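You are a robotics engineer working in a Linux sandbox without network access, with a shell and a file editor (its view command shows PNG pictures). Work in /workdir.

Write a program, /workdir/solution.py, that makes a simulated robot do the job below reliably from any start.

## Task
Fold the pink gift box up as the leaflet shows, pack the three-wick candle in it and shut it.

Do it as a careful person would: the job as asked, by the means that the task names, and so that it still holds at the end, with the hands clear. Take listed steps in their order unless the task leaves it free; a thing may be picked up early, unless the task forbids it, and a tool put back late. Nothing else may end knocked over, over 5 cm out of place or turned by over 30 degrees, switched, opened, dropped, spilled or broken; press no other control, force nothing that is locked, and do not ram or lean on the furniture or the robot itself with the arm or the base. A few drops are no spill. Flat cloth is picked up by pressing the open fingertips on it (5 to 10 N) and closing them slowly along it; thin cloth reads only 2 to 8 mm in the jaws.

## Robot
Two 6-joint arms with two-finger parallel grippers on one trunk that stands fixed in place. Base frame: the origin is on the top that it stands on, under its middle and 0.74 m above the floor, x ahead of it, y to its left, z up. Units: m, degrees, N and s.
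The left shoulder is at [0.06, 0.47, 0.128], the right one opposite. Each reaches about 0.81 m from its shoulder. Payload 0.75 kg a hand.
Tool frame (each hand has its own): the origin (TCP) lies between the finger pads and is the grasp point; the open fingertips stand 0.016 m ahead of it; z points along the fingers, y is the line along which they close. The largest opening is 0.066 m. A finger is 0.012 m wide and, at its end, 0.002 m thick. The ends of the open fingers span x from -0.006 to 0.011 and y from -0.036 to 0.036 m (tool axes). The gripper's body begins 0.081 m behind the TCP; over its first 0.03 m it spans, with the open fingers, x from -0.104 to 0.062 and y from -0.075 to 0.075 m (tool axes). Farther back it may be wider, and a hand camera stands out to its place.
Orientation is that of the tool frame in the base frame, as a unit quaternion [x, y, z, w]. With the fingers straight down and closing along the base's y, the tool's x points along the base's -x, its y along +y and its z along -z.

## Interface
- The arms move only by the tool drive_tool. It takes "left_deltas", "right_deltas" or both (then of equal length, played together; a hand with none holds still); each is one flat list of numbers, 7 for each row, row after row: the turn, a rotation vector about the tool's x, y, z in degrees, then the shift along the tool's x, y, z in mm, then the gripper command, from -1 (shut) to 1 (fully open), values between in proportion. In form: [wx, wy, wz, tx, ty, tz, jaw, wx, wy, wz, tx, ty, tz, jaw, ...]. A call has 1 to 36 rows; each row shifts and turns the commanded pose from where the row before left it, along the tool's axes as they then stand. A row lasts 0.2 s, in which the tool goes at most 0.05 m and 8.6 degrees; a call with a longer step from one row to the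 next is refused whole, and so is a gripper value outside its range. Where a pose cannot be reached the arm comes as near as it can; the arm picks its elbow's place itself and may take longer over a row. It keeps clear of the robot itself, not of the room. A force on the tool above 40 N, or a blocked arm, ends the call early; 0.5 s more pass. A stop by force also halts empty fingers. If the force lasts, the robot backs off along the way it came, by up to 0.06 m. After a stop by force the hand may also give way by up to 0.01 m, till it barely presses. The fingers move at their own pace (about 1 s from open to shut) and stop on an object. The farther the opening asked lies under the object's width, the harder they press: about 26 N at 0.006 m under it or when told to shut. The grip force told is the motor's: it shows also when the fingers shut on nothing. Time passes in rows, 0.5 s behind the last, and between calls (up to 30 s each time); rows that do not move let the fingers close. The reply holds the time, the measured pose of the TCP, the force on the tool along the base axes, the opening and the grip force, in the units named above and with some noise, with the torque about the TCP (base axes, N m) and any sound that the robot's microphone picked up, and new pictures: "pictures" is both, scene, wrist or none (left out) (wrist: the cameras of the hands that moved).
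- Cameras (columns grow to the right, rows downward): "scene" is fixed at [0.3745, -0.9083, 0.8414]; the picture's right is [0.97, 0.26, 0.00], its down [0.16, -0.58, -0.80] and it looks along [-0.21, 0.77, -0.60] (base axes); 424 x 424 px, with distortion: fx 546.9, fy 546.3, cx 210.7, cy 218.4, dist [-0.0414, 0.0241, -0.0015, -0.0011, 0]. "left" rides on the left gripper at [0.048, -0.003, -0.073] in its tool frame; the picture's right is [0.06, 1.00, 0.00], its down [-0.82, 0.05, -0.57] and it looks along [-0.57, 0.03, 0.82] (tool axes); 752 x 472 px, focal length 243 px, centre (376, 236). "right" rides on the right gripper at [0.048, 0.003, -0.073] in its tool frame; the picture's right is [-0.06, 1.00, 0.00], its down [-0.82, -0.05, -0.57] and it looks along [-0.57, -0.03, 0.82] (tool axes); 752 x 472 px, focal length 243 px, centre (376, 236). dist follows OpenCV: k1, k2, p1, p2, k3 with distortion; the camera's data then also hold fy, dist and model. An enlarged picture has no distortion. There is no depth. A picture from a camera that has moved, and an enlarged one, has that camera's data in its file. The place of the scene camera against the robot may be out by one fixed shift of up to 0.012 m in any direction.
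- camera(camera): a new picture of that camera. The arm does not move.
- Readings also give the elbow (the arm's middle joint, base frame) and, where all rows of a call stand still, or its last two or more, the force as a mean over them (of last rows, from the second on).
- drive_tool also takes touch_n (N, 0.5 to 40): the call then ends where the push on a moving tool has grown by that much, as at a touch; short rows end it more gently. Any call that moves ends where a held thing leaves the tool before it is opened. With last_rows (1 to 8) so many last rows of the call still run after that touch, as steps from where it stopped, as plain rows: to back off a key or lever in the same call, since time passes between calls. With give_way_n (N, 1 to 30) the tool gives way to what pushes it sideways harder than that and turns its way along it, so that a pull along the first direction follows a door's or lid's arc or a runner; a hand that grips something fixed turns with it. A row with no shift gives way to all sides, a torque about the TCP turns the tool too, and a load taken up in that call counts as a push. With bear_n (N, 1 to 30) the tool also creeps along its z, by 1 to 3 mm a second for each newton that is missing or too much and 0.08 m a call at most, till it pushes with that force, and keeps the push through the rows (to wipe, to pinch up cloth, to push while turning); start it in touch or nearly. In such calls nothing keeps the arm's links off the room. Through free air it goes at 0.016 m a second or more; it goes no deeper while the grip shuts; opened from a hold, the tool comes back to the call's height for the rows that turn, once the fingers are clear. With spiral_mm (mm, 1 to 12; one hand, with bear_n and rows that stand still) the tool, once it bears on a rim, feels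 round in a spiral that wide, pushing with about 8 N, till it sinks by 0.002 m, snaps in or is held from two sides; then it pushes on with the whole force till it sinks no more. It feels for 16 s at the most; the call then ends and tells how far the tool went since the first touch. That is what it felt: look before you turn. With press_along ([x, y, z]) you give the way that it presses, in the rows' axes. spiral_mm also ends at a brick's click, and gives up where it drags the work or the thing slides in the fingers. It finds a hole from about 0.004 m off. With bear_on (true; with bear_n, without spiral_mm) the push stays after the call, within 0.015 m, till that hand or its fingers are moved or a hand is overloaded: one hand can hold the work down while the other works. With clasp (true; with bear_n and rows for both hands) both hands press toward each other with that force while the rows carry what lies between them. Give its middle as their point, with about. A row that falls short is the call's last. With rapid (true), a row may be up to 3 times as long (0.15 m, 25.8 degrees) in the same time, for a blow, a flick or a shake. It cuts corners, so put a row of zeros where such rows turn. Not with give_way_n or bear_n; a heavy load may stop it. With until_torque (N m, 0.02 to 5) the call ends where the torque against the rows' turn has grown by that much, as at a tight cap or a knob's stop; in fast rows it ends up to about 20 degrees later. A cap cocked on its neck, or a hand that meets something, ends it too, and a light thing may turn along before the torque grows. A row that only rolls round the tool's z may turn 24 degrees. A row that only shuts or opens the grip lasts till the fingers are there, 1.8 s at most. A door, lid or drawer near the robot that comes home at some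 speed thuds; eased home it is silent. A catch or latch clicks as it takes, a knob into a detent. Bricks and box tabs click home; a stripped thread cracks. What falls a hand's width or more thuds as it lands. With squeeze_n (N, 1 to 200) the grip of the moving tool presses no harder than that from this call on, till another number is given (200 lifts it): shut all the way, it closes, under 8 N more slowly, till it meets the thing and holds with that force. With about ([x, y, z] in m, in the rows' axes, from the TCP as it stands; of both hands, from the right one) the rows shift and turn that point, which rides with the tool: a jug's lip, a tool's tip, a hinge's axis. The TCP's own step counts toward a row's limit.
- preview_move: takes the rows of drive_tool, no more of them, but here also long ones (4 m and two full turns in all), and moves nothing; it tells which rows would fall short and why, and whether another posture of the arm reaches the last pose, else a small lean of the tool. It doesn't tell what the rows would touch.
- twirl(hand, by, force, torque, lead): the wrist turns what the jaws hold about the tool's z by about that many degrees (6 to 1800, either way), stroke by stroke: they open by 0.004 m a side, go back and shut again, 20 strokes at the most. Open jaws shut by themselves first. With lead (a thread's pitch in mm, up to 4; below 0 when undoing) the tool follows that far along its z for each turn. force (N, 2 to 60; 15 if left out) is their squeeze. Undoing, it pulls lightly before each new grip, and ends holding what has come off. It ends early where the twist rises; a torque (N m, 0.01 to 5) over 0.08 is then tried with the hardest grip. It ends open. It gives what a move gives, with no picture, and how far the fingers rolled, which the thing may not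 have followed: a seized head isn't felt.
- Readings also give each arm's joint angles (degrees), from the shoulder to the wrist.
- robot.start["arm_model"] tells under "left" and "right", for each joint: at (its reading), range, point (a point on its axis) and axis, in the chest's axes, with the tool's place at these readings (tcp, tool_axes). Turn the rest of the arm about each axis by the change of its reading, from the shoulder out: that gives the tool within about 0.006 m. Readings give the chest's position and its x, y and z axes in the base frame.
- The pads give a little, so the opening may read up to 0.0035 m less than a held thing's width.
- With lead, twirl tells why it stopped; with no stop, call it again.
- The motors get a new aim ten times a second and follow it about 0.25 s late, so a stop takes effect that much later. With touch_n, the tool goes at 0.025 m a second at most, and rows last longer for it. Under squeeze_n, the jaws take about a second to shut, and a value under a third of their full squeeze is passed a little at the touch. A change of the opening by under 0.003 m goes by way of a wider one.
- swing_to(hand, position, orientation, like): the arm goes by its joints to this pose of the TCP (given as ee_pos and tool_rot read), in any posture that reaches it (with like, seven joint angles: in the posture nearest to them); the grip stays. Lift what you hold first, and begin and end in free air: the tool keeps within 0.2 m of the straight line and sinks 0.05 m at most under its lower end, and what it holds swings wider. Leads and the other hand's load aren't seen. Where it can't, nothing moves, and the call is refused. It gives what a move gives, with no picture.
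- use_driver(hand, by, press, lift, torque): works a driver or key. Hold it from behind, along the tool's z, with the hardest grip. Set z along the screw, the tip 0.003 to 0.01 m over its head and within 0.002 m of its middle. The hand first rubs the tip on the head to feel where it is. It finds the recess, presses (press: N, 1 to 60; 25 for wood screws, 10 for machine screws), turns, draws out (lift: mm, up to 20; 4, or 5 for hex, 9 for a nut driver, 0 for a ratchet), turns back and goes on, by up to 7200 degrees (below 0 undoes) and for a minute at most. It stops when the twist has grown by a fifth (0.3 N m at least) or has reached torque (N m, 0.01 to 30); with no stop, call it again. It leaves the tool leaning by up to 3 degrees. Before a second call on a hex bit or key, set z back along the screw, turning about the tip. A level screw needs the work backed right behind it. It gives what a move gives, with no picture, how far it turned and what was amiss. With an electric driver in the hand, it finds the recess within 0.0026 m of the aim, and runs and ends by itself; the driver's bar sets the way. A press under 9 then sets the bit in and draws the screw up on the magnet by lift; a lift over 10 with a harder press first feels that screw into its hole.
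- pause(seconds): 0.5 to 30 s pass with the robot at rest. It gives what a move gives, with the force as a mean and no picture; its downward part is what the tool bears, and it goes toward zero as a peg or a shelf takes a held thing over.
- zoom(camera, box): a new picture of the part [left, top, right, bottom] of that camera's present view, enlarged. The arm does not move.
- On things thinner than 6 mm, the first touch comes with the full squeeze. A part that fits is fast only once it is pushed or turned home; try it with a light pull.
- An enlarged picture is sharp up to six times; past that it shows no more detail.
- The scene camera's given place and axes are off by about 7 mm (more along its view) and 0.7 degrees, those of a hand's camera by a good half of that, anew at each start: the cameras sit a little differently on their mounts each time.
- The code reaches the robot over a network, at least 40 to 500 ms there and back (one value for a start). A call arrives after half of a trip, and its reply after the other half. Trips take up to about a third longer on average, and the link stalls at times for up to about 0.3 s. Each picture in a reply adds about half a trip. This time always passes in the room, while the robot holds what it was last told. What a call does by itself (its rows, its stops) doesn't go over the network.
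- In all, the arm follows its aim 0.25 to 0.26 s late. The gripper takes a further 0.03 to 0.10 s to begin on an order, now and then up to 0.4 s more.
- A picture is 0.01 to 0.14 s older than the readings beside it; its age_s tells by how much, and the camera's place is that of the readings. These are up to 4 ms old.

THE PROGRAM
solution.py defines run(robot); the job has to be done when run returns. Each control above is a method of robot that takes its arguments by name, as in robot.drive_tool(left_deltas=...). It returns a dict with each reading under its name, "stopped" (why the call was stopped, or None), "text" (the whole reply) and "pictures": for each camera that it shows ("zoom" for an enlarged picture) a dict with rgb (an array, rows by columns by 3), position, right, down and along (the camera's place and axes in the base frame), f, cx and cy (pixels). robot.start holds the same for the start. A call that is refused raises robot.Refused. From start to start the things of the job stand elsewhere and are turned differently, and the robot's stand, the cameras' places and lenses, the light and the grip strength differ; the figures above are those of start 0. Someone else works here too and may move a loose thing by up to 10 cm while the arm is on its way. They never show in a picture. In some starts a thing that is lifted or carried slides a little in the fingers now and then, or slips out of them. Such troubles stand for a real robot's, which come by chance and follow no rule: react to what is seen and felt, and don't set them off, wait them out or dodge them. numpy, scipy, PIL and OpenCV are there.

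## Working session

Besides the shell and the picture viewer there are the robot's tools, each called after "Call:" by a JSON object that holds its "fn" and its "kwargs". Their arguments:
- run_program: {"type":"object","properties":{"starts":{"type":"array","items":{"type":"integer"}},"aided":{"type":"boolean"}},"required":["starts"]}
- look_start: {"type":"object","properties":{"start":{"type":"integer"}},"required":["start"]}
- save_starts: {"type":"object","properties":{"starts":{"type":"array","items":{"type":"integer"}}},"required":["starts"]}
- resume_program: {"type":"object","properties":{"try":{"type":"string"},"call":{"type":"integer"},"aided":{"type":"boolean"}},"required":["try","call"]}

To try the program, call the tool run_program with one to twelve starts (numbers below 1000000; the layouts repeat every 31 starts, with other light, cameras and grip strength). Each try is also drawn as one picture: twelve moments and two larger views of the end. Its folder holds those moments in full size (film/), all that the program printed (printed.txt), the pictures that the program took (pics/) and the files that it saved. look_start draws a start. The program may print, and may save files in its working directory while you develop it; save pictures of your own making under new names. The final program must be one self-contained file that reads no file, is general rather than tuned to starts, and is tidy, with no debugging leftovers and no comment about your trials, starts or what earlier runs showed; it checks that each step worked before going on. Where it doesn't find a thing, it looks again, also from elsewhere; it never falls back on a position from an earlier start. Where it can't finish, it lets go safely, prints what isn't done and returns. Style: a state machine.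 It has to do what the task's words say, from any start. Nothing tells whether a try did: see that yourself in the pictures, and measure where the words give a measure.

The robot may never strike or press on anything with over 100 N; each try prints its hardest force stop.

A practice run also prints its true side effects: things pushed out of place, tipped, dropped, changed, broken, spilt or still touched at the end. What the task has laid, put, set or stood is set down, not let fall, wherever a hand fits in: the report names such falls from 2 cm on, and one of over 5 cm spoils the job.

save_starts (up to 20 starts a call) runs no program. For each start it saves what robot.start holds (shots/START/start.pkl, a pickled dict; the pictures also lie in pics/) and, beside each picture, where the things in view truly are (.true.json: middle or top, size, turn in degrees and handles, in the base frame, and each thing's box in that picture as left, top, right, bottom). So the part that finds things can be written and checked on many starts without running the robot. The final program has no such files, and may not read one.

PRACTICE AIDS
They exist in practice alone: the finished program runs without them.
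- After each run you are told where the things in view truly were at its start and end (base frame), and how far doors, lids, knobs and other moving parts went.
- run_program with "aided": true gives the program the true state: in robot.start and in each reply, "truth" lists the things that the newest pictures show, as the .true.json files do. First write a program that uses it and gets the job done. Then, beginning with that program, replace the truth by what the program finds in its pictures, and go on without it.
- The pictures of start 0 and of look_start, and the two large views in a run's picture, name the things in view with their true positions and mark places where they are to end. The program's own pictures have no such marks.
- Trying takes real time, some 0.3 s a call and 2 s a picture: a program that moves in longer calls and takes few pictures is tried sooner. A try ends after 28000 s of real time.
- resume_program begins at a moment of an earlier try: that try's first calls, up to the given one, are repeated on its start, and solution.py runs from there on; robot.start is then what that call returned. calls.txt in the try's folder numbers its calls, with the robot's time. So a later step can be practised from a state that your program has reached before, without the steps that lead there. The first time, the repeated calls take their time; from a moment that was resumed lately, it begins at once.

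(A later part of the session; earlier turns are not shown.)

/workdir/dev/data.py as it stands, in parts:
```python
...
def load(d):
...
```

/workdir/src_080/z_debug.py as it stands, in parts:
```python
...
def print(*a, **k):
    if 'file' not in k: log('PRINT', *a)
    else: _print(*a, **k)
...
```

```bash
cd /workdir && cat src/c_vision.py
```

```text
# ------------------------------------------------------------------------------------------------------ vision

def ramp(value, low, high):
    return np.clip((value - low) / (high - low), 0, 1)


def given_camera(picture):
    left, _, right = np.linalg.svd(np.column_stack([picture['right'], picture['down'], picture['along']]))
    return pose(left @ right, np.array(picture['position']) * 1000)


class View:
    """A picture, sorted by colour, with its camera's place and how far that may be off (mm, degrees)."""

    def __init__(self, picture, camera, slack):
        self.camera, self.given, self.slack = camera, camera, np.repeat(slack, 3)
        self.focal, self.centre = picture['f'], vec(picture['cx'], picture['cy']) - .5
        self.rgb = cv2.GaussianBlur(picture['rgb'].astype('f4'), (0, 0), .6) + 4
        red, green, blue = np.log(self.rgb).transpose(2, 0, 1)
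        magenta, lit = red + blue - 2 * green, ramp(self.rgb[..., 0], 45, 65)
        self.pink = ramp(magenta, .1, .22) * ramp(red - green, .08, .16) * ramp(blue - green, -.55, -.45) * lit
        self.wood = ramp(-magenta, .04, .12) * ramp(green - blue, .2, .3) * ramp(red - green, .03, .1) * lit
        self.wax = (ramp(blue - green, -.33, -.25) * ramp(-magenta, -.14, -.08) * ramp(green - red, -.22, -.16)
                    * ramp(self.rgb[..., 1], 105, 135))
        self.clear = np.maximum(self.wood * ramp(self.rgb[..., 0], 90, 110), self.wax / 2)
        self.card = (self.pink * ramp(self.rgb[..., 0], 60, 150) - self.clear)[::2, ::2]
        dim = (self.rgb[..., 0] < 100) & (self.pink < .5)
        self.open = 1 - cv2.dilate(cv2.erode(dim.astype('f4'), np.ones((7, 7))), np.ones((11, 11)))

    def project(self, points):
        """Picture positions of points; far outside the picture for those behind the camera."""
        local = carry(inverse(self.camera), points)
        depth = local[..., 2:]
        return np.where(depth > 10, local[..., :2] / np.maximum(depth, 10) * self.focal + self.centre, -999)

    def shows(self, spots):
        return ((spots > 4) & (spots < np.array(self.pink.shape[::-1]) - 5)).all(-1)

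    def read(self, layer, spots):
        """The layer's values at a table of picture positions."""
        return cv2.remap(layer, spots.astype('f4'), None, cv2.INTER_LINEAR)

    def across(self, points, along, outward):
        """For points on an edge: picture position, the edge's normal there, and pixels along it for a mm's shift."""
        spots = self.project(points)
        normal = unit(self.project(points + .1 * along) - spots) @ [[0, -1], [1, 0]]
        normal *= np.sign(((self.project(points + .1 * outward) - spots) * normal).sum(1))[:, None]
        local = carry(inverse(self.camera), points)
        gain = np.c_[normal, -(normal * local[:, :2]).sum(1) / local[:, 2]] * self.focal / local[:, 2:]
        return spots, normal, gain @ self.camera[:3, :3].T

    def edges(self, inside, spots, normal, reach):
        """How far along each normal a patch of the layer inside ends in an edge, and how plain that edge is."""
        steps = np.arange(-reach - 3, reach + 3.1, .5)
        lines = spots[:, None] + normal[:, None] * steps[:, None]
        colour, patch = self.read(self.rgb, lines), self.read(inside, lines)
        slope = norm(colour[:, 7:-3] - colour[:, 3:-7], axis=2)
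        before, here, after = slope[:, :-2], slope[:, 1:-1], slope[:, 2:]
        plain = (ramp(here / (norm(colour[:, 2:-10], axis=2) + 1), .03, .14) * patch[:, 2:-10]
                 * (.7 + .3 * ramp(patch[:, 2:-10] - patch[:, 9:-3], 0, .5))
                 * (here >= np.maximum(before, after)) * (colour[:, 12:, 0] > 3))
        best = np.arange(len(spots)), (plain * np.exp(-(steps[6:-6] / reach) ** 2 / 2)).argmax(1)
        shift = (after - before)[best] / (8 * here - 4 * before - 4 * after + 1e-3)[best]
        return steps[6:-6][best[1]] + np.clip(shift, -.25, .25), plain[best]

    def pink_edges(self, spots, normal, reach):
        """The edges of the card along the normals, apart from those where a hand covers it."""
        miss, plain = self.edges(self.pink, spots, normal, reach)
        return miss, plain * self.read(self.open, (spots + normal * miss[:, None])[None])[0]


def seen_rims(box, view):
    """The points of the box's rims that the view should show: place, panel, and what View.across tells of them."""
    frames = box.panels()
    eye = np.einsum('kji,kj->ki', frames[:, :3, :3], view.camera[:3, 3] - frames[:, :3, 3])
    fold = vec(180, *(box.angles[name] for name in CREASES))[RIM_CREASE]
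    facing = unit(eye[RIM_PANEL] - RIM - 1.5 * Z)[:, 2]
    mitre = -np.sign(facing) * 1.5 * np.tan(rad(np.clip(fold, -100, 100)) / 2) * (RIM_CREASE > 0)
    flat = RIM + RIM_NORMAL * mitre[:, None] + np.outer(1.5 + 1.5 * np.sign(facing), Z)
    points = on_panels(frames[RIM_PANEL], flat)
    spots = view.project(points)
    index = np.flatnonzero((abs(fold) > 35) & (abs(facing) > .12) & view.shows(spots))
    local = (points[index] - frames[:, None, :3, 3]) @ frames[:, :3, :3]
    ray = eye[:, None] - local
    share = (1.5 - local[..., 2]) / np.where(ray[..., 2] == 0, 1e-9, ray[..., 2])
    hidden = (share > 0) & (share < 1) & (panel_at(local + ray * share[..., None]) == np.arange(len(NAMES))[:, None])
    index = index[~hidden.any(0)]
    axes = frames[RIM_PANEL[index], :3, :3]
    outward = np.einsum('nij,nj->ni', axes, RIM_NORMAL[index])
    return points[index], RIM_PANEL[index], *view.across(points[index], np.cross(axes[:, :, 2], outward), outward)


def robust_step(rows, misses, weights, reach, total, slack):
    """The step that best makes up for the misses, outliers apart, with total + step held within slack of zero.

    Gives the step and the weight matrix of what the misses told about it.
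    """
    step = np.zeros(len(slack))
    for width in (reach, reach / 2, reach / 3, reach / 4):
        weighed = rows.T * weights / (1 + ((misses - rows @ step) / max(width, .8)) ** 2)
        step = np.linalg.solve(weighed @ rows + np.diag(slack ** -2), weighed @ misses - total / slack ** 2)
    return step, weighed @ rows


def align(box, views, frame_slack, angle_slack, reaches):
    """Shifts the box, its creases and the cameras, each within its slack, until the rims lie on the edges seen.

    Gives the box, the number of rim points that fit, and the weight matrix of what the edges told.
    """
    slack = np.r_[frame_slack, [angle_slack.get(name, 1e-3) for name in CREASES], *(view.slack for view in views)]
    first = 6 + len(CREASES)
    total = np.zeros(len(slack))
    for view in views:
        view.camera = view.given
    for reach in reaches:
        rows, misses, weights = [np.zeros((0, len(slack)))], [[]], [[]]
        frames = box.panels()[1:]
        axes, pivots = np.einsum('kij,kj->ki', frames[:, :3, :3], CREASE_AXIS[1:]), on_panels(frames, CREASE_POINT[1:])
        for k, view in enumerate(views):
            points, panel, spots, normal, gain = seen_rims(box, view)
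            if not len(points):
                continue
            miss, plain = view.pink_edges(spots, normal, reach)
            row = np.zeros((len(points), len(slack)))
            row[:, :6] = np.c_[gain, rad(np.cross(points - box.frame[:3, 3], gain))]
            row[:, 6:first] = rad((np.cross(points[:, None] - pivots, gain[:, None]) * axes).sum(2)) * TURNED_BY[panel]
            row[:, first + 6 * k:first + 6 * k + 6] = -np.c_[gain, rad(np.cross(points - view.camera[:3, 3], gain))]
            spread = np.hypot(.6, .5 * norm(gain, axis=1))
            rows.append(row / spread[:, None])
            misses.append(miss / spread)
            weights.append(plain ** 2 / 4)
        rows, misses, weights = np.vstack(rows), np.concatenate(misses), np.concatenate(weights)
        step, told = robust_step(rows, misses, weights, reach, total, slack)
        total += step
        fitting = int(((abs(misses - rows @ step) < 1.2) & (weights > .05)).sum())
        box = Box(nudged(box.frame, step[:6]), {name: box.angles[name] + step[6 + k] for k, name in enumerate(CREASES)})
        for k, view in enumerate(views):
            view.camera = nudged(view.camera, step[first + 6 * k:first + 6 * k + 6])
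    return box, fitting, told


def places_around(frame, reach, step, turn, turn_step):
    """A grid of frames on the table round the given one."""
    shifts = np.arange(-(reach // step), reach // step + 1) * step
    grid = np.stack(np.meshgrid(frame[0, 3] + shifts, frame[1, 3] + shifts), -1).reshape(-1, 2)
    turns = heading(frame) + np.arange(-(turn // turn_step), turn // turn_step + 1) * turn_step
    frames = np.repeat([place(0, 0, angle) for angle in turns], len(grid), 0)
    frames[:, :2, 3] = np.tile(grid, (len(turns), 1))
    return frames


def best_place(frames, points, weights, views, layers):
    """Of many frames, the one that puts the weighted points on the highest values of the views' layers."""
    scores = []
    for batch in np.array_split(frames, len(frames) // 500 + 1):
        spread = points @ batch[:, :3, :3].transpose(0, 2, 1) + batch[:, None, :3, 3]
        scores.append(sum(view.read(layer, view.project(spread)) @ weights for view, layer in zip(views, layers)))
    return frames[np.concatenate(scores).argmax()]


def search_box(box, views, reach, turn):
    """Finds the box, with its creases as they are, within reach and turn of where it is taken to be."""
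    points = Box(np.eye(4), box.angles).face_points()
    layers = [cv2.GaussianBlur(view.pink - view.wood, (0, 0), 2) for view in views]
    frame = box.frame
    for grid, some in (((reach, 16, turn, 8), points[::4]), ((16, 4, 8, 2), points[::2])):
        frame = best_place(places_around(frame, *grid), some, np.ones(len(some)), views, layers)
    return Box(frame, box.angles)


def oblong(length, width, spacing):
    """Points and normals round an oblong whose length lies along v."""
    return along_outline(vec((1, -1), (1, 1), (-1, 1), (-1, -1)) * (width / 2, length / 2), spacing)


WAX_RIM, WAX_NORMAL = oblong(CANDLE[0] - 8, CANDLE[1] - 8, 4)


def search_candle(near, views, reach):
    """The likeliest frame of the candle's top, which is a white oblong with a dark border, at the height of near."""
    inside, border = oblong(105, 30, 15)[0], oblong(128, 55, 15)[0]
    points = np.vstack([inside, border]) + Z * near[2, 3]
    weights = np.r_[np.full(len(inside), 1 / len(inside)), np.full(len(border), -1 / len(border))]
    layers = [cv2.GaussianBlur(view.wax, (0, 0), 1.5) for view in views]
    frame = near
    for grid in ((reach, 8, 90, 10), (10, 2, 10, 2)):
        frame = best_place(places_around(frame, *grid), points, weights, views, layers)
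    return nudged(frame, np.r_[Z * near[2, 3], 0, 0, 0])


def align_candle(top, views, slack):
    """Fits the frame of the candle's top to the edges seen; None if too little of it shows."""
    total, slack = np.zeros(6), vec(*slack)
    for reach in (22, 14, 9, 6, 4, 3, 2):
        points, outward = carry(top, WAX_RIM), WAX_NORMAL @ top[:3, :3].T
        rows, misses, weights, shown = [], [], [], []
        for view in views:
            spots, normal, gain = view.across(points, np.cross(top[:3, 2], outward), outward)
            miss, plain = view.edges(view.wax, spots, normal, reach)
            inside, outside = view.read(view.rgb[..., 2], spots + normal * (miss[:, None] + [[[-2]], [[1.5]]]))
            spread = np.hypot(.6, norm(gain, axis=1))
            rows.append(np.c_[gain, rad(np.cross(points - top[:3, 3], gain))] / spread[:, None])
            misses.append(miss / spread)
            weights.append(plain ** 2 * (outside < .8 * inside))
            shown.append(view.shows(spots))
        rows, misses, weights = np.vstack(rows), np.concatenate(misses), np.concatenate(weights)
        step = robust_step(rows, misses, weights, reach, total, slack)[0]
        total += step
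        top = nudged(top, step)
    fits = ((abs(misses - rows @ step) < 1.5) & (weights > .3)).reshape(len(views), -1).any(0)
    ends, sides = abs(WAX_NORMAL[:, 1]) > .5, [(WAX_NORMAL[:, 0] * sign > .5) & np.any(shown, 0) for sign in (1, -1)]
    return top if fits[ends].sum() > 6 and all(fits[side].sum() > max(6, .35 * side.sum()) for side in sides) else None


def finger_rims():
    """Points on the outline of the open fingers' ends as the hand's camera sees it, the way it runs, and outward."""
    upper, lower = vec(9.28, 33, 15.38), vec(-.17, 32.37, 13.82)
    samples = [[vector * (1, sign, 1) for vector in (start + way * t, way, outward)]
               for sign in (1, -1)
               for start, way, outward, ts in ((upper, vec(.208, .414, -1), X, np.linspace(3, 24, 12)),
                                               (upper, lower - upper, vec(0, -1, 0), np.linspace(.25, .75, 6)),
                                               (lower, vec(-.335, .085, -1), -Y, np.linspace(3, 45, 14)))
               for t in ts]
    return np.array(samples).transpose(1, 0, 2)


def true_mount(pictures, given):
    """Where a hand's camera sits in the tool frame, from the open fingers in its pictures."""
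    bright = np.quantile([picture['rgb'] for picture in pictures], .8, axis=0)
    view = View({**pictures[0], 'rgb': bright}, given, (0, 0))
    light = np.log(view.rgb.mean(2))
    dark = ramp(cv2.dilate(light, np.ones((13, 13))) - light, .15, .35)
    points, along, outward = finger_rims()
    normal = view.across(points, along, outward)[1]
    shifts = np.mgrid[-12:13, -12:13, -12:13].reshape(3, -1).T
    spots = view.project(points - shifts[:, None])
    contrast = view.read(light, spots + 2.5 * normal) - view.read(light, spots - 2.5 * normal)
    step = np.r_[shifts[np.clip(contrast, 0, .6).sum(1).argmax()], 0., 0, 0]

    def misses(step):
        view.camera = nudged(given, step)
        return np.r_[((view.project(points) - targets) * normal).sum(1) * plain * 2, step / (3, 3, 3, .3, .3, .3)]

    for reach in (6, 4, 3, 2):
        view.camera = nudged(given, step)
        spots, normal, _ = view.across(points, along, outward)
        miss, plain = view.edges(dark, spots, normal, reach)
        targets = spots + normal * miss[:, None]
        step = least_squares(misses, step, loss='soft_l1').x
    if np.mean((abs(miss) < .7) & (plain > .5)) < .8:
        raise Trouble("the fingers are not plain in the hand's camera")
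    return nudged(given, step)
```

```bash
cd /workdir && for s in 12 14 15 16 18 20; do echo "## $s"; sed -n '/== shut_lid/,$p' runs/080_start$s/log.txt | grep -v confirm | sed 's/ prior.*true/ /; s/\[\([0-9]*\) [0-9]*s\]/\1/; s/  */ /g' | cut -c1-150; done
```

```text
## 12
385 == shut_lid right
386 . let_go:1210 | l g30 e[1,0,-4] F[0,-1,-6]
389 . fold_tuck:1689 | r g66 e[0,1,-3] F[-1,-8,-8]
390 . fold_tuck:1690 | r g27 e[0,0,-2] F[1,3,6]
391 . fold_tuck:1692 bac=91 lid=15 tuc=94 | r g44 e[0,0,-1] F[1,4,9]
392 STOP go stopped in row 4 (right hand): the held thing left the tool; the commanded pose is now the measured one
392 . fold_tuck:1696 lid=23 tuc=101 | r g40 e[1,0,3] F[2,2,1]
393 . fold_tuck:1696 tuc=95 | r g39 e[1,-1,8] F[-2,-7,1]
394 . fold_tuck:1697 tuc=97 | l g65 e[-1,1,-1] F[1,-1,-6]
395 track 2 [222.0, -7.0, 1.0] cpu 3.8 agree 0.58 
 saw bac=91 lid=22 tuc=98 | off 
396 . fold_tuck:1696 lid=19 tuc=102 | r g38 e[1,-1,10] F[6,15,5]
397 STOP hand_pictures stopped in row 1 (right hand): the held thing left the tool; the commanded pose is now the measured one
397 . fold_tuck:1697 tuc=105 | l g65 e[0,0,1] F[3,-2,2]
398 . fold_tuck:1697 tuc=110 | r g32 e[0,-1,9] F[3,8,3]
399 . fold_tuck:1697 tuc=108 | l g65 e[1,1,1] F[-5,3,-2]
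400 track 2 [223.0, -7.0, 1.0] cpu 3.9 agree 0.58 
 saw tuc=107 | off 
402 . shut_lid:1714 | l g0 e[-1,-1,0] F[-6,8,1]
403 . shut_lid:1715 | l g0 e[-3,2,-2] F[-1,1,14]
404 . shut_lid:1717 lid=69 Rwin=88 tuc=132 | r g33 e[-5,-5,8] F[1,-1,3]
405 . shut_lid:1723 lid=72 tuc=101 | r g61 e[-2,-1,2] F[8,15,1]
406 . press_home:1730 lid=91 tuc=88 | r g61 e[0,2,1] F[4,10,19]
407 . press_home:1731 | r g60 e[2,-2,3] F[-2,0,-7]
408 . press_home:1731 | r g60 e[0,-2,4] F[9,10,1]
409 . shut_lid:1725 | l g0 e[-1,0,0] F[0,0,-7]
410 . shut_lid:1725 | l g0 e[1,0,1] F[6,-8,-2]
413 . shut_lid:1726 | l g65 e[0,2,-4] F[3,0,-6] | r g66 e[1,-1,-2] F[7,6,0]
414 track 3 [223.0, -7.0, 1.0] cpu 7.1 agree 0.54 
 saw bac=93 lid=87 tuc=89 | off lid=-4
414 == end
414 PRINT The candle is packed and the box is shut.
414 finished fro=88 Rfear=89 Lfear=89 Rout=90 Rtop=89 Linn=90 Lout=90 Rinn=90 Ltop=89 bac=91 Rbear=90 Lbear=90 lid=91 Rwin=89 Lwin=89 tuc=88
## 14
387 == shut_lid right
388 . let_go:1210 | l g30 e[2,3,-7] F[-1,1,-7]
391 . fold_tuck:1689 | r g66 e[0,2,-3] F[-1,-5,-6]
392 . fold_tuck:1690 | r g26 e[-1,-1,-1] F[0,2,5]
393 . fold_tuck:1692 bac=89 lid=16 tuc=94 | r g44 e[1,1,0] F[0,2,6]
394 STOP go stopped in row 4 (right hand): the held thing left the tool; the commanded pose is now the measured one
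394 . fold_tuck:1696 lid=22 tuc=105 | r g40 e[-1,2,2] F[1,4,2]
395 STOP play stopped in row 1 (right hand): the held thing left the tool; the commanded pose is now the measured one
395 . fold_tuck:1696 | r g40 e[-2,2,3] F[0,0,1]
396 . fold_tuck:1696 tuc=103 | r g35 e[0,-1,6] F[-2,-8,1]
397 . fold_tuck:1697 tuc=101 | l g66 e[0,1,-1] F[0,0,-8]
398 track 2 [216.0, -3.0, 1.0] cpu 3.9 agree 0.56 
 saw bac=91 lid=21 tuc=100 | off 
399 . fold_tuck:1696 tuc=105 | r g37 e[1,-1,7] F[2,3,8]
400 . fold_tuck:1697 tuc=119 | l g66 e[1,0,1] F[2,-2,-4]
401 track 2 [216.0, -3.0, 1.0] cpu 4.0 agree 0.57 
 saw bac=89 tuc=116 | off tuc=5
403 . shut_lid:1714 tuc=121 box[226.0, -3.0, 1.0] | l g0 e[2,-1,1] F[-2,5,2]
404 . shut_lid:1715 tuc=125 | l g0 e[-2,4,-3] F[1,2,12]
405 . shut_lid:1717 lid=59 tuc=140 | r g36 e[-9,-5,11] F[-7,-11,4]
406 . shut_lid:1723 lid=66 tuc=100 | r g61 e[-4,-3,4] F[5,13,3]
407 . press_home:1730 lid=91 tuc=88 | r g61 e[0,4,0] F[-3,-2,10]
408 . press_home:1731 lid=84 tuc=94 | r g60 e[1,-1,4] F[-1,1,-8]
409 . press_home:1731 | r g60 e[-1,-1,6] F[8,10,2]
410 . shut_lid:1725 | l g0 e[0,2,-3] F[-1,0,-8]
411 . shut_lid:1725 | l g0 e[-2,1,0] F[6,-8,0]
414 . shut_lid:1726 | l g66 e[-1,2,-6] F[0,0,-7] | r g66 e[1,0,-2] F[8,6,0]
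415 track 3 [227.0, -3.0, 2.0] cpu 6.8 agree 0.57 
 saw fro=90 bac=93 lid=82 tuc=86 | off 
415 == press_lid right
417 . press_lid:1738 | r g66 e[-1,2,-3] F[-5,-9,-6]
418 . press_lid:1739 | r g60 e[0,0,-1] F[1,1,5]
419 . press_home:1730 lid=91 tuc=88 | r g62 e[0,4,-1] F[1,3,24]
420 . press_home:1731 lid=87 tuc=92 | r g60 e[-1,2,-7] F[-1,1,-7]
421 . press_home:1731 | r g60 e[0,-1,-4] F[9,11,2]
423 . press_lid:1741 | l g66 e[0,1,-2] F[2,-1,-2] | r g66 e[1,-1,-2] F[4,5,-3]
424 track 3 [227.0, -3.0, 2.0] cpu 6.5 agree 0.58 
 saw fro=86 lid=85 | off 
424 == end
424 PRINT The candle is packed and the box is shut.
424 finished Rout=90 Rfear=89 fro=87 Rtop=89 Rinn=90 Rbear=90 bac=92 Lfear=89 Lout=90 Rwin=89 lid=87 Lbear=90 Ltop=89 Linn=90 tuc=92 Lwin=89
## 15
385 == shut_lid right
386 . let_go:1210 | l g30 e[1,0,-7] F[0,-2,-6]
389 . fold_tuck:1689 | r g66 e[0,1,-5] F[-1,-4,-5]
390 . fold_tuck:1690 | r g27 e[1,-1,0] F[1,1,6]
391 . fold_tuck:1692 bac=89 lid=16 tuc=92 | r g44 e[1,0,0] F[-1,2,7]
392 . fold_tuck:1696 bac=91 lid=22 tuc=104 | r g37 e[1,0,2] F[1,1,10]
393 . fold_tuck:1697 | l g66 e[-1,1,-6] F[2,-1,-5]
394 track 2 [215.0, -8.0, 1.0] cpu 3.2 agree 0.56 
 saw bac=92 lid=22 tuc=105 | off 
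396 . shut_lid:1714 | l g0 e[0,0,0] F[-5,8,1]
397 . shut_lid:1715 | l g0 e[-3,6,-8] F[1,-1,3]
398 STOP go stopped in row 4 (right hand): the held thing left the tool; the commanded pose is now the measured one
398 . shut_lid:1717 lid=29 tuc=111 | r g38 e[-32,0,60] F[4,11,6]
399 . shut_lid:1717 | l g0 e[-3,7,-10] F[-1,2,-2]
400 STOP play stopped in row 3 (right hand): the held thing left the tool; the commanded pose is now the measured one
400 . shut_lid:1717 tuc=107 | r g37 e[-29,-1,61] F[5,11,5]
401 . shut_lid:1717 | l g0 e[-3,7,-10] F[0,1,1]
402 . shut_lid:1717 lid=68 tuc=112 box[206.0, -6.0, 0.0] | r g37 e[-9,-4,10] F[-8,-13,2]
403 . shut_lid:1723 lid=72 tuc=99 box[210.0, -8.0, 1.0] | r g61 e[-3,-1,4] F[5,12,2]
404 . press_home:1730 lid=91 tuc=88 | r g61 e[-1,4,1] F[2,5,10]
405 . press_home:1731 | r g60 e[-1,0,3] F[0,1,-8]
406 . press_home:1731 | r g60 e[-1,-1,6] F[7,10,0]
407 . shut_lid:1725 | l g0 e[1,-1,5] F[0,-2,-9]
408 . shut_lid:1725 | l g0 e[0,0,6] F[5,-7,-2]
411 . shut_lid:1726 | l g66 e[-1,1,-5] F[2,-3,-4] | r g66 e[0,1,-4] F[4,6,0]
412 track 3 [210.0, -8.0, 1.0] cpu 8.6 agree 0.49 
 saw fro=90 lid=88 tuc=88 | off lid=-3
412 == end
412 PRINT The candle is packed and the box is shut.
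412 finished Rfear=89 fro=86 Rout=90 Rtop=88 Lfear=89 Rinn=92 Rbear=90 Linn=90 Ltop=89 Lout=90 bac=91 Rwin=89 Lbear=90 Lwin=89 lid=91 tuc=88
## 16
389 == shut_lid right
390 . let_go:1210 | l g30 e[0,1,-5] F[1,-2,-6]
393 . fold_tuck:1689 | r g66 e[0,2,-5] F[-3,-5,-6]
394 . fold_tuck:1690 | r g27 e[-1,0,-1] F[0,1,5]
395 . fold_tuck:1692 bac=91 lid=15 tuc=94 | r g44 e[3,0,-1] F[-1,2,6]
396 STOP go stopped in row 4 (right hand): the held thing left the tool; the commanded pose is now the measured one
396 . fold_tuck:1696 lid=23 tuc=102 | r g39 e[2,0,4] F[0,-5,-2]
397 . fold_tuck:1696 lid=20 tuc=101 | r g40 e[0,0,6] F[-2,-8,0]
398 . fold_tuck:1697 | l g66 e[0,0,-1] F[2,-3,-4]
399 track 2 [218.0, -11.0, 0.0] cpu 3.5 agree 0.64 
 saw bac=92 lid=19 tuc=102 | off 
400 . fold_tuck:1696 lid=19 | r g35 e[1,-2,10] F[6,15,6]
401 . fold_tuck:1697 tuc=107 | l g66 e[1,0,1] F[3,-3,-2]
402 track 2 [218.0, -10.0, 0.0] cpu 4.1 agree 0.64 
 saw tuc=107 | off 
404 . shut_lid:1714 box[220.0, -10.0, 1.0] | l g0 e[1,0,0] F[-4,8,2]
405 . shut_lid:1715 | l g0 e[-2,3,-3] F[2,-1,14]
406 . shut_lid:1717 Lwin=89 lid=67 Rwin=88 tuc=130 | r g34 e[-4,-3,10] F[-9,-16,4]
407 . shut_lid:1723 tuc=101 box[226.0, -12.0, 4.0] | r g60 e[-3,-2,5] F[8,12,2]
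408 . press_home:1730 lid=91 tuc=88 | r g60 e[2,4,1] F[6,10,18]
409 . press_home:1731 | r g60 e[1,-2,5] F[-2,0,-8]
410 . press_home:1731 | r g60 e[2,-1,6] F[9,10,2]
411 . shut_lid:1725 | l g0 e[1,1,-2] F[0,-2,-7]
412 . shut_lid:1725 | l g0 e[0,0,0] F[6,-9,-1]
415 . shut_lid:1726 | l g66 e[0,1,-5] F[5,-2,-4] | r g66 e[0,0,-4] F[5,4,-3]
416 track 3 [226.0, -12.0, 4.0] cpu 7.6 agree 0.58 
 saw lid=87 tuc=87 | off Lwin=-5 lid=-4
416 == end
416 PRINT The candle is packed and the box is shut.
416 finished fro=87 Lfear=89 Rfear=89 Linn=90 Ltop=89 Lout=90 Rout=90 Rtop=89 Rinn=90 bac=91 Rbear=90 Lwin=89 lid=91 Rwin=89 Lbear=89 tuc=88
## 18
387 == shut_lid right
388 . let_go:1210 | l g30 e[0,-2,-6] F[-1,-1,-7]
391 . fold_tuck:1689 | r g66 e[0,1,-4] F[1,-1,-1]
392 . fold_tuck:1690 | r g27 e[-3,-1,-1] F[-1,1,6]
393 . fold_tuck:1692 bac=91 lid=15 tuc=93 | r g44 e[3,0,-1] F[0,1,7]
394 . fold_tuck:1696 lid=25 tuc=104 | r g40 e[3,1,0] F[1,0,9]
395 . fold_tuck:1697 tuc=107 | l g66 e[0,1,-6] F[2,-2,-6]
396 track 2 [218.0, -4.0, 1.0] cpu 3.4 agree 0.54 
 saw bac=92 lid=24 tuc=107 | off fro=8
398 . shut_lid:1714 | l g0 e[1,0,-1] F[-6,10,1]
399 . shut_lid:1715 | l g0 e[-1,3,-3] F[3,-1,12]
400 . shut_lid:1717 lid=74 tuc=121 Lwin=88 | r g36 e[-3,0,2] F[-6,-13,8]
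401 . shut_lid:1723 tuc=97 fro=84 box[233.0, -9.0, 8.0] | r g60 e[-3,0,-5] F[6,12,1]
402 . press_home:1730 lid=91 tuc=88 | r g59 e[2,0,6] F[3,11,27]
403 . press_home:1731 | r g60 e[1,2,-2] F[-2,-2,-6]
404 . press_home:1731 | r g60 e[1,1,-4] F[8,10,0]
405 . shut_lid:1725 | l g0 e[1,1,-3] F[-1,0,-9]
406 . shut_lid:1725 | l g0 e[1,-3,2] F[7,-10,0]
409 . shut_lid:1726 | l g66 e[-1,1,-6] F[2,0,-7] | r g66 e[1,0,-2] F[8,7,2]
410 track 3 [234.0, -9.0, 8.0] cpu 8.4 agree 0.53 
 saw fro=85 lid=87 tuc=90 | off lid=-4
410 == end
410 PRINT The candle is packed and the box is shut.
410 finished Rinn=89 Rtop=90 Rbear=90 Rout=89 Rwin=89 Rfear=89 bac=92 lid=91 tuc=88 fro=84 Lwin=89 Lbear=90 Lout=90 Lfear=89 Ltop=89 Linn=90
## 20
386 == shut_lid right
387 . let_go:1210 | l g30 e[-1,0,-7] F[-2,0,-6]
390 . fold_tuck:1689 | r g66 e[0,0,-3] F[-2,-6,-7]
391 . fold_tuck:1690 | r g26 e[-1,-2,-1] F[1,2,6]
392 . fold_tuck:1692 bac=89 lid=15 tuc=93 | r g43 e[1,0,0] F[-1,-2,5]
393 STOP go stopped in row 4 (right hand): the held thing left the tool; the commanded pose is now the measured one
393 . fold_tuck:1696 bac=92 lid=21 tuc=101 | r g40 e[2,1,3] F[0,-4,0]
394 . fold_tuck:1696 tuc=103 | r g38 e[2,0,3] F[1,3,6]
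395 . fold_tuck:1697 | l g66 e[-1,1,-1] F[2,-2,-5]
396 track 2 [220.0, -8.0, 0.0] cpu 3.7 agree 0.61 
 saw bac=92 lid=20 tuc=103 | off 
397 . fold_tuck:1696 lid=18 tuc=104 box[219.0, -10.0, 0.0] | r g37 e[-1,-2,7] F[4,14,4]
398 . fold_tuck:1697 | l g66 e[0,1,1] F[3,-3,-4]
399 track 2 [219.0, -10.0, 0.0] cpu 3.7 agree 0.62 
 saw lid=17 tuc=106 | off 
401 . shut_lid:1714 | l g0 e[2,-1,0] F[-5,9,1]
402 . shut_lid:1715 | l g0 e[-1,4,-3] F[1,0,13]
403 . shut_lid:1717 lid=68 Rwin=88 Lwin=88 tuc=124 | r g36 e[-3,-3,9] F[-4,-9,4]
404 . shut_lid:1723 tuc=100 | r g60 e[-4,-3,5] F[6,12,0]
405 . press_home:1730 lid=91 tuc=88 | r g60 e[0,4,0] F[2,7,14]
406 . press_home:1731 | r g60 e[1,-2,4] F[0,0,-7]
407 . press_home:1731 | r g60 e[1,-1,6] F[8,8,0]
408 . shut_lid:1725 | l g0 e[0,1,-3] F[-2,0,-8]
409 . shut_lid:1725 | l g0 e[-2,0,1] F[7,-9,-1]
412 . shut_lid:1726 | l g66 e[0,1,-4] F[1,-3,-5] | r g66 e[0,0,-2] F[3,4,-1]
413 track 3 [220.0, -10.0, 1.0] cpu 7.1 agree 0.53 
 saw lid=87 tuc=90 | off lid=-5
413 == end
413 PRINT The candle is packed and the box is shut.
413 finished fro=86 Lfear=89 Rfear=89 Lout=90 Rout=90 bac=91 Ltop=90 Rtop=90 Linn=89 Lbear=90 Rbear=90 Rinn=90 lid=91 Rwin=89 Lwin=89 tuc=88
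```

```bash
cd /workdir && grep -h -c STOP runs/08*/log.txt runs/079*/log.txt | tr '\n' ' '; echo; grep -h STOP runs/08*/log.txt runs/079*/log.txt -A1 | grep -v STOP | grep -o '\. [a-z_]*' | sort | uniq -c; grep -h -B2 -A6 'STOP.*force' runs/080_start18/log.txt | cut -c1-170; grep -h 'drag_blank:' runs/080_start16/log.txt | cut -c1-170; sed -n 392,394p runs/080_start12/calls.txt | cut -c1-400
```

```text
2 2 2 3 2 1 3 1 1 5 1 0 3 4 
      3 . close_side
      1 . drag_blank
     14 . fold_tuck
      4 . roll_side
      7 . shut_lid
[46 75s]      . drag_blank:1063   | l g0 e[4,2,1] F[-1,7,20] | r g0 e[-1,3,0] F[1,0,12]
[47 77s]      . drag_blank:1064  box[171.0, -3.0, 13.0] | l g0 e[-5,11,1] F[-17,20,25] | r g0 e[6,1,0] F[10,6,16]
[48 79s]    STOP go_both stopped in row 3 (left hand): the force on the tool passed its limit at 40 N (the readings are from after the stop); the
[48 79s]      . drag_blank:1065  box[171.0, -7.0, 11.0] | l g1 e[-5,16,2] F[6,-7,3] | r g0 e[7,4,0] F[-2,-4,4]
[49 80s]      . drag_blank:1067   | l g0 e[1,1,0] F[7,-10,-3] | r g0 e[3,-3,3] F[0,1,-8]
[50 81s]      . drag_blank:1068   | l g0 e[2,3,0] F[0,1,-7] | r g0 e[1,1,2] F[1,2,-7]
[53 87s]      . drag_blank:1069   | l g66 e[1,1,-4] F[5,-5,-3] | r g66 e[0,1,-3] F[3,5,-4]
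[54 87s]   track 3 prior [172.0, -10.0, 8.0] got [169.9, -6.1, 10.5] true [171.0, -6.0, 11.0] cpu 0.6 agree 0.74 
        saw  | off 
[25 45s]      . drag_blank:1060   | r g66 e[0,0,0] F[2,2,-1]
[26 47s]      . drag_blank:1061   | l g0 e[0,1,0] F[0,-1,5] | r g0 e[1,-1,2] F[2,1,6]
[27 48s]      . drag_blank:1063   | l g0 e[1,3,1] F[1,0,20] | r g0 e[2,3,0] F[2,-2,17]
[28 50s]      . drag_blank:1064  box[167.0, -23.0, 6.0] | l g0 e[-1,-3,1] F[3,-12,16] | r g0 e[-6,9,1] F[-12,-15,19]
[29 51s]      . drag_blank:1065  box[170.0, -17.0, 7.0] | l g0 e[0,-1,0] F[0,-7,16] | r g0 e[-6,14,1] F[-11,-25,22]
[30 52s]      . drag_blank:1067   | l g0 e[1,1,-2] F[-1,-1,-8] | r g0 e[0,3,-5] F[6,10,-5]
[31 54s]      . drag_blank:1068   | l g0 e[2,0,-1] F[0,-1,-6] | r g0 e[0,1,-3] F[-2,0,-7]
[34 60s]      . drag_blank:1069   | l g66 e[-1,1,-4] F[4,-3,-5] | r g66 e[1,0,-2] F[9,6,2]
392 941.2 s drive_tool
393 942.7 s drive_tool
394 944.3 s drive_tool
```

```bash
cd /workdir && for s in 0 1 2 3 4 5 10 19 22 29; do f=runs/079_start$s/log.txt; [ -f $f ] && { echo "## $s"; sed -n '/== shut_lid/,$p' $f | grep -E 'STOP|shut_lid:.*tuc|fold_tuck:.*tuc' | sed 's/ stopped in.*/ /; s/\[\([0-9]*\) [0-9]*s\]/\1/; s/  */ /g; s/ F\[.*//' | tr '\n' ';' | sed 's/fold_tuck:[0-9]*//g; s/shut_lid:[0-9]*/S/g'; echo; }; done | cut -c1-700; grep -h -B1 -A7 'STOP' runs/080_start1[26]/log.txt | grep -B2 -A6 'close_side\|roll_side' | sed 's/ stopped in.*/ /; s/\[\([0-9]*\) [0-9]*s\]/\1/; s/  */ /g' | cut -c1-130 | head -40
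```

```text
## 1
397 .  bac=89 lid=16 tuc=92 | r g43 e[2,1,1];398 STOP go ;398 .  bac=91 lid=22 tuc=102 | r g40 e[2,1,3];400 .  tuc=100 | l g66 e[0,0,-2];402 .  tuc=106 | r g35 e[2,-1,6];408 . S lid=67 Rwin=88 tuc=128 | r g36 e[-5,-3,10];409 . S lid=68 tuc=100 | r g61 e[-5,-2,5];
## 2
382 .  bac=90 lid=14 tuc=95 | r g44 e[0,0,-1];383 STOP go ;383 .  bac=92 lid=21 tuc=102 | r g40 e[0,1,3];384 .  lid=19 tuc=100 | r g40 e[-1,-1,7];387 STOP go ;387 .  tuc=101 | r g34 e[1,-2,11];388 STOP play ;392 .  tuc=105 | r g33 e[2,-1,11];398 STOP go ;400 STOP play ;402 . S lid=65 tuc=131 | r g32 e[-4,-4,12];403 . S lid=68 tuc=101 box[216.0, -12.0, 2.0] | r g61 e[-5,-3,5];
## 3

## 4
402 .  bac=90 lid=16 tuc=95 | r g43 e[2,0,0];403 STOP go ;403 .  lid=23 tuc=102 | r g39 e[1,0,4];404 .  tuc=108 | r g35 e[0,0,3];410 . S lid=69 Rwin=88 tuc=114 box[210.0, -4.0, -3.0] | r g36 e[-8,-5,11];411 . S lid=71 tuc=99 box[217.0, -6.0, 0.0] | r g60 e[-2,-2,5];
## 5
391 .  bac=90 lid=15 tuc=93 | r g44 e[0,0,0];392 STOP go ;392 .  bac=92 lid=20 tuc=105 | r g39 e[0,1,3];393 .  lid=18 tuc=104 box[209.0, -8.0, -1.0] | r g37 e[-1,-2,7];394 .  tuc=102 | l g66 e[0,1,-2];396 .  tuc=102 | r g35 e[1,-2,11];399 .  lid=20 tuc=110 | r g32 e[2,-2,10];404 STOP go ;406 STOP play ;407 STOP after_stop ;410 . S Lwin=88 lid=67 tuc=131 Rwin=88 | r g33 e[-3,-4,10];411 . S tuc=102 box[215.0, -9.0, 2.0] | r g61 e[-2,-2,6];
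## 10
446 .  bac=90 lid=16 tuc=93 | r g43 e[2,0,0];447 STOP go ;447 .  bac=91 lid=22 tuc=101 | r g40 e[1,1,4];448 .  lid=21 tuc=106 | r g35 e[-2,0,6];449 .  lid=19 tuc=103 | l g66 e[-1,0,0];452 . S lid=18 tuc=104 | l g0 e[0,0,-1];454 . S lid=68 tuc=122 | r g37 e[-5,-3,9];455 . S tuc=100 box[224.0, -8.0, 1.0] | r g60 e[-5,-2,6];
## 19
392 .  bac=89 lid=17 tuc=93 | r g44 e[2,1,0];393 .  lid=25 tuc=111 | r g35 e[2,1,0];397 . S tuc=127 box[229.0, -4.0, 1.0] | l g0 e[0,0,0];399 . S lid=72 tuc=138 | r g38 e[-5,-1,0];400 . S lid=76 tuc=98 | r g61 e[-3,0,-7];
## 22
378 .  bac=90 lid=16 tuc=95 | r g44 e[3,0,-1];379 STOP go ;379 .  lid=24 tuc=102 | r g40 e[4,1,2];380 .  tuc=104 | r g40 e[2,0,3];386 . S lid=69 Rwin=88 Lwin=88 tuc=118 | r g37 e[-2,-3,9];387 . S fro=84 lid=72 tuc=98 | r g60 e[-3,-3,3];
403 . shut_lid:1715 | l g0 e[-3,2,-2] F[-1,1,14]
--
282 . roll_side:1362 Linn=41 | l g37 e[2,1,-4] F[-1,3,4]
283 STOP go 
283 . roll_side:1362 Linn=54 Lout=89 | l g29 e[2,1,1] F[-5,5,-2]
284 . roll_side:1362 | r g2 e[2,2,2] F[0,5,7]
285 . roll_side:1362 Linn=51 | l g31 e[2,0,1] F[6,-9,-2]
286 STOP go 
286 . roll_side:1362 Linn=64 Ltop=92 | l g30 e[3,-1,4] F[-4,4,-1]
287 . roll_side:1362 Linn=74 Ltop=89 | r g2 e[4,4,2] F[4,7,13]
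288 . roll_side:1362 Linn=70 Ltop=91 | l g21 e[3,-1,3] F[1,0,1]
289 . close_side:1370 Linn=82 Ltop=84 | l g17 e[4,-5,4] F[7,-17,-2]
290 . close_side:1370 Linn=84 Ltop=82 | l g16 e[4,-4,4] F[6,-16,-2]
291 . close_side:1371 Linn=110 Ltop=70 Lout=90 | l g10 e[5,0,6] F[-6,16,6]
292 . close_side:1373 Linn=100 Ltop=79 | l g40 e[3,-2,3] F[7,-12,0]
--
395 . fold_tuck:1692 bac=91 lid=15 tuc=94 | r g44 e[3,0,-1] F[-1,2,6]
396 STOP go 
396 . fold_tuck:1696 lid=23 tuc=102 | r g39 e[2,0,4] F[0,-5,-2]
397 . fold_tuck:1696 lid=20 tuc=101 | r g40 e[0,0,6] F[-2,-8,0]
398 . fold_tuck:1697 | l g66 e[0,0,-1] F[2,-3,-4]
```

```bash
cd /workdir && cat > dev/mv.py <<'E'
"mv.py TRY first last : true box pose, lid angles and hands per call"
import sys,pickle,numpy as np,glob
f=open(glob.glob(f'/workdir/runs/{sys.argv[1]}*')[0]+'/rec.pkl','rb')
while True:
    try: r=pickle.load(f)
    except EOFError: break
    if r['kind']=='move' and int(sys.argv[2])<=r['n']<=int(sys.argv[3]):
        b=r['tbox']; a=r['ang']
        print(r['n'],r['at'],np.round(np.array(b['centre'])*1000).astype(int),b['yaw'],b.get('tilt'),*[f"{k[:3]}={a[k]:.0f}" for k in ('front','back','lid','tuck')],*[f"{h[0]}{np.round(T[:3,3]+T[:3,:3]@(4.5,0,16)).astype(int)} g{g:.0f}" for h,(T,g) in r['hands'].items()])
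E
python3 dev/mv.py 079_start19 391 400; python3 dev/mv.py 080_start14 392 406
```

```text
391 fold_tuck:1591 [217  -4   1] 90.0 0 fro=87 bac=86 lid=0 tuc=50 l[249 201 141] g31 r[148 -13 193] g25
392 fold_tuck:1593 [217  -4   1] 90.0 0 fro=87 bac=89 lid=17 tuc=93 l[249 201 141] g31 r[203 -15 140] g44
393 fold_tuck:1597 [217  -4   1] 90.0 0 fro=87 bac=91 lid=25 tuc=111 l[249 201 141] g31 r[212 -15 125] g35
394 fold_tuck:1598 [217  -4   1] 90.0 0 fro=87 bac=91 lid=22 tuc=111 l[249 201 144] g66 r[212 -14 124] g40
396 shut_lid:1614 [229  -4   1] 91.0 0 fro=87 bac=92 lid=15 tuc=130 l[244 143 122] g66 r[211 -15 121] g35
397 shut_lid:1615 [229  -4   1] 91.0 0 fro=87 bac=91 lid=14 tuc=127 l[236  79  66] g0 r[211 -15 121] g38
398 shut_lid:1616 [229  -4   1] 91.0 0 fro=87 bac=91 lid=14 tuc=128 l[235  83  54] g0 r[211 -15 121] g38
399 shut_lid:1618 [229  -4   1] 91.0 0 fro=87 bac=91 lid=72 tuc=138 l[235  83  54] g0 r[243 -14  59] g38
400 shut_lid:1624 [229  -4   1] 91.0 0 fro=86 bac=91 lid=76 tuc=98 l[235  83  54] g0 r[261 -15  64] g61
392 fold_tuck:1690 [216  -4   1] 91.0 0 fro=87 bac=86 lid=-1 tuc=51 l[249 201 142] g30 r[141 -13 192] g26
393 fold_tuck:1692 [216  -4   1] 91.0 0 fro=87 bac=89 lid=16 tuc=94 l[249 201 142] g30 r[199 -15 140] g44
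394 fold_tuck:1696 [216  -4   1] 91.0 0 fro=87 bac=90 lid=22 tuc=105 l[249 201 142] g30 r[207 -16 129] g40
395 fold_tuck:1696 [216  -4   1] 91.0 0 fro=87 bac=90 lid=21 tuc=105 l[249 201 142] g30 r[206 -15 129] g40
396 fold_tuck:1696 [216  -3   1] 91.0 0 fro=87 bac=90 lid=22 tuc=103 l[249 201 142] g30 r[208 -13 132] g35
397 fold_tuck:1697 [216  -3   1] 91.0 0 fro=87 bac=90 lid=22 tuc=101 l[250 201 149] g66 r[208 -12 133] g35
399 fold_tuck:1696 [216  -3   1] 91.0 0 fro=87 bac=90 lid=21 tuc=105 l[251 200 151] g66 r[207 -11 130] g37
400 fold_tuck:1697 [216  -3   1] 91.0 0 fro=87 bac=91 lid=22 tuc=119 l[251 200 151] g66 r[204 -11 130] g28
402 shut_lid:1713 [224  -3   1] 91.0 0 fro=87 bac=91 lid=14 tuc=124 l[244 143 123] g66 r[203 -13 127] g33
403 shut_lid:1714 [226  -3   1] 91.0 0 fro=87 bac=91 lid=13 tuc=121 l[236  81  67] g0 r[205 -13 127] g38
404 shut_lid:1715 [226  -3   1] 92.0 0 fro=87 bac=91 lid=12 tuc=125 l[233  86  53] g0 r[204 -13 126] g34
405 shut_lid:1717 [226  -3   1] 92.0 0 fro=87 bac=92 lid=59 tuc=140 l[233  86  53] g0 r[234  -7  70] g36
406 shut_lid:1723 [227  -3   1] 92.0 0 fro=87 bac=92 lid=66 tuc=100 l[233  86  53] g0 r[258 -10  75] g61
```

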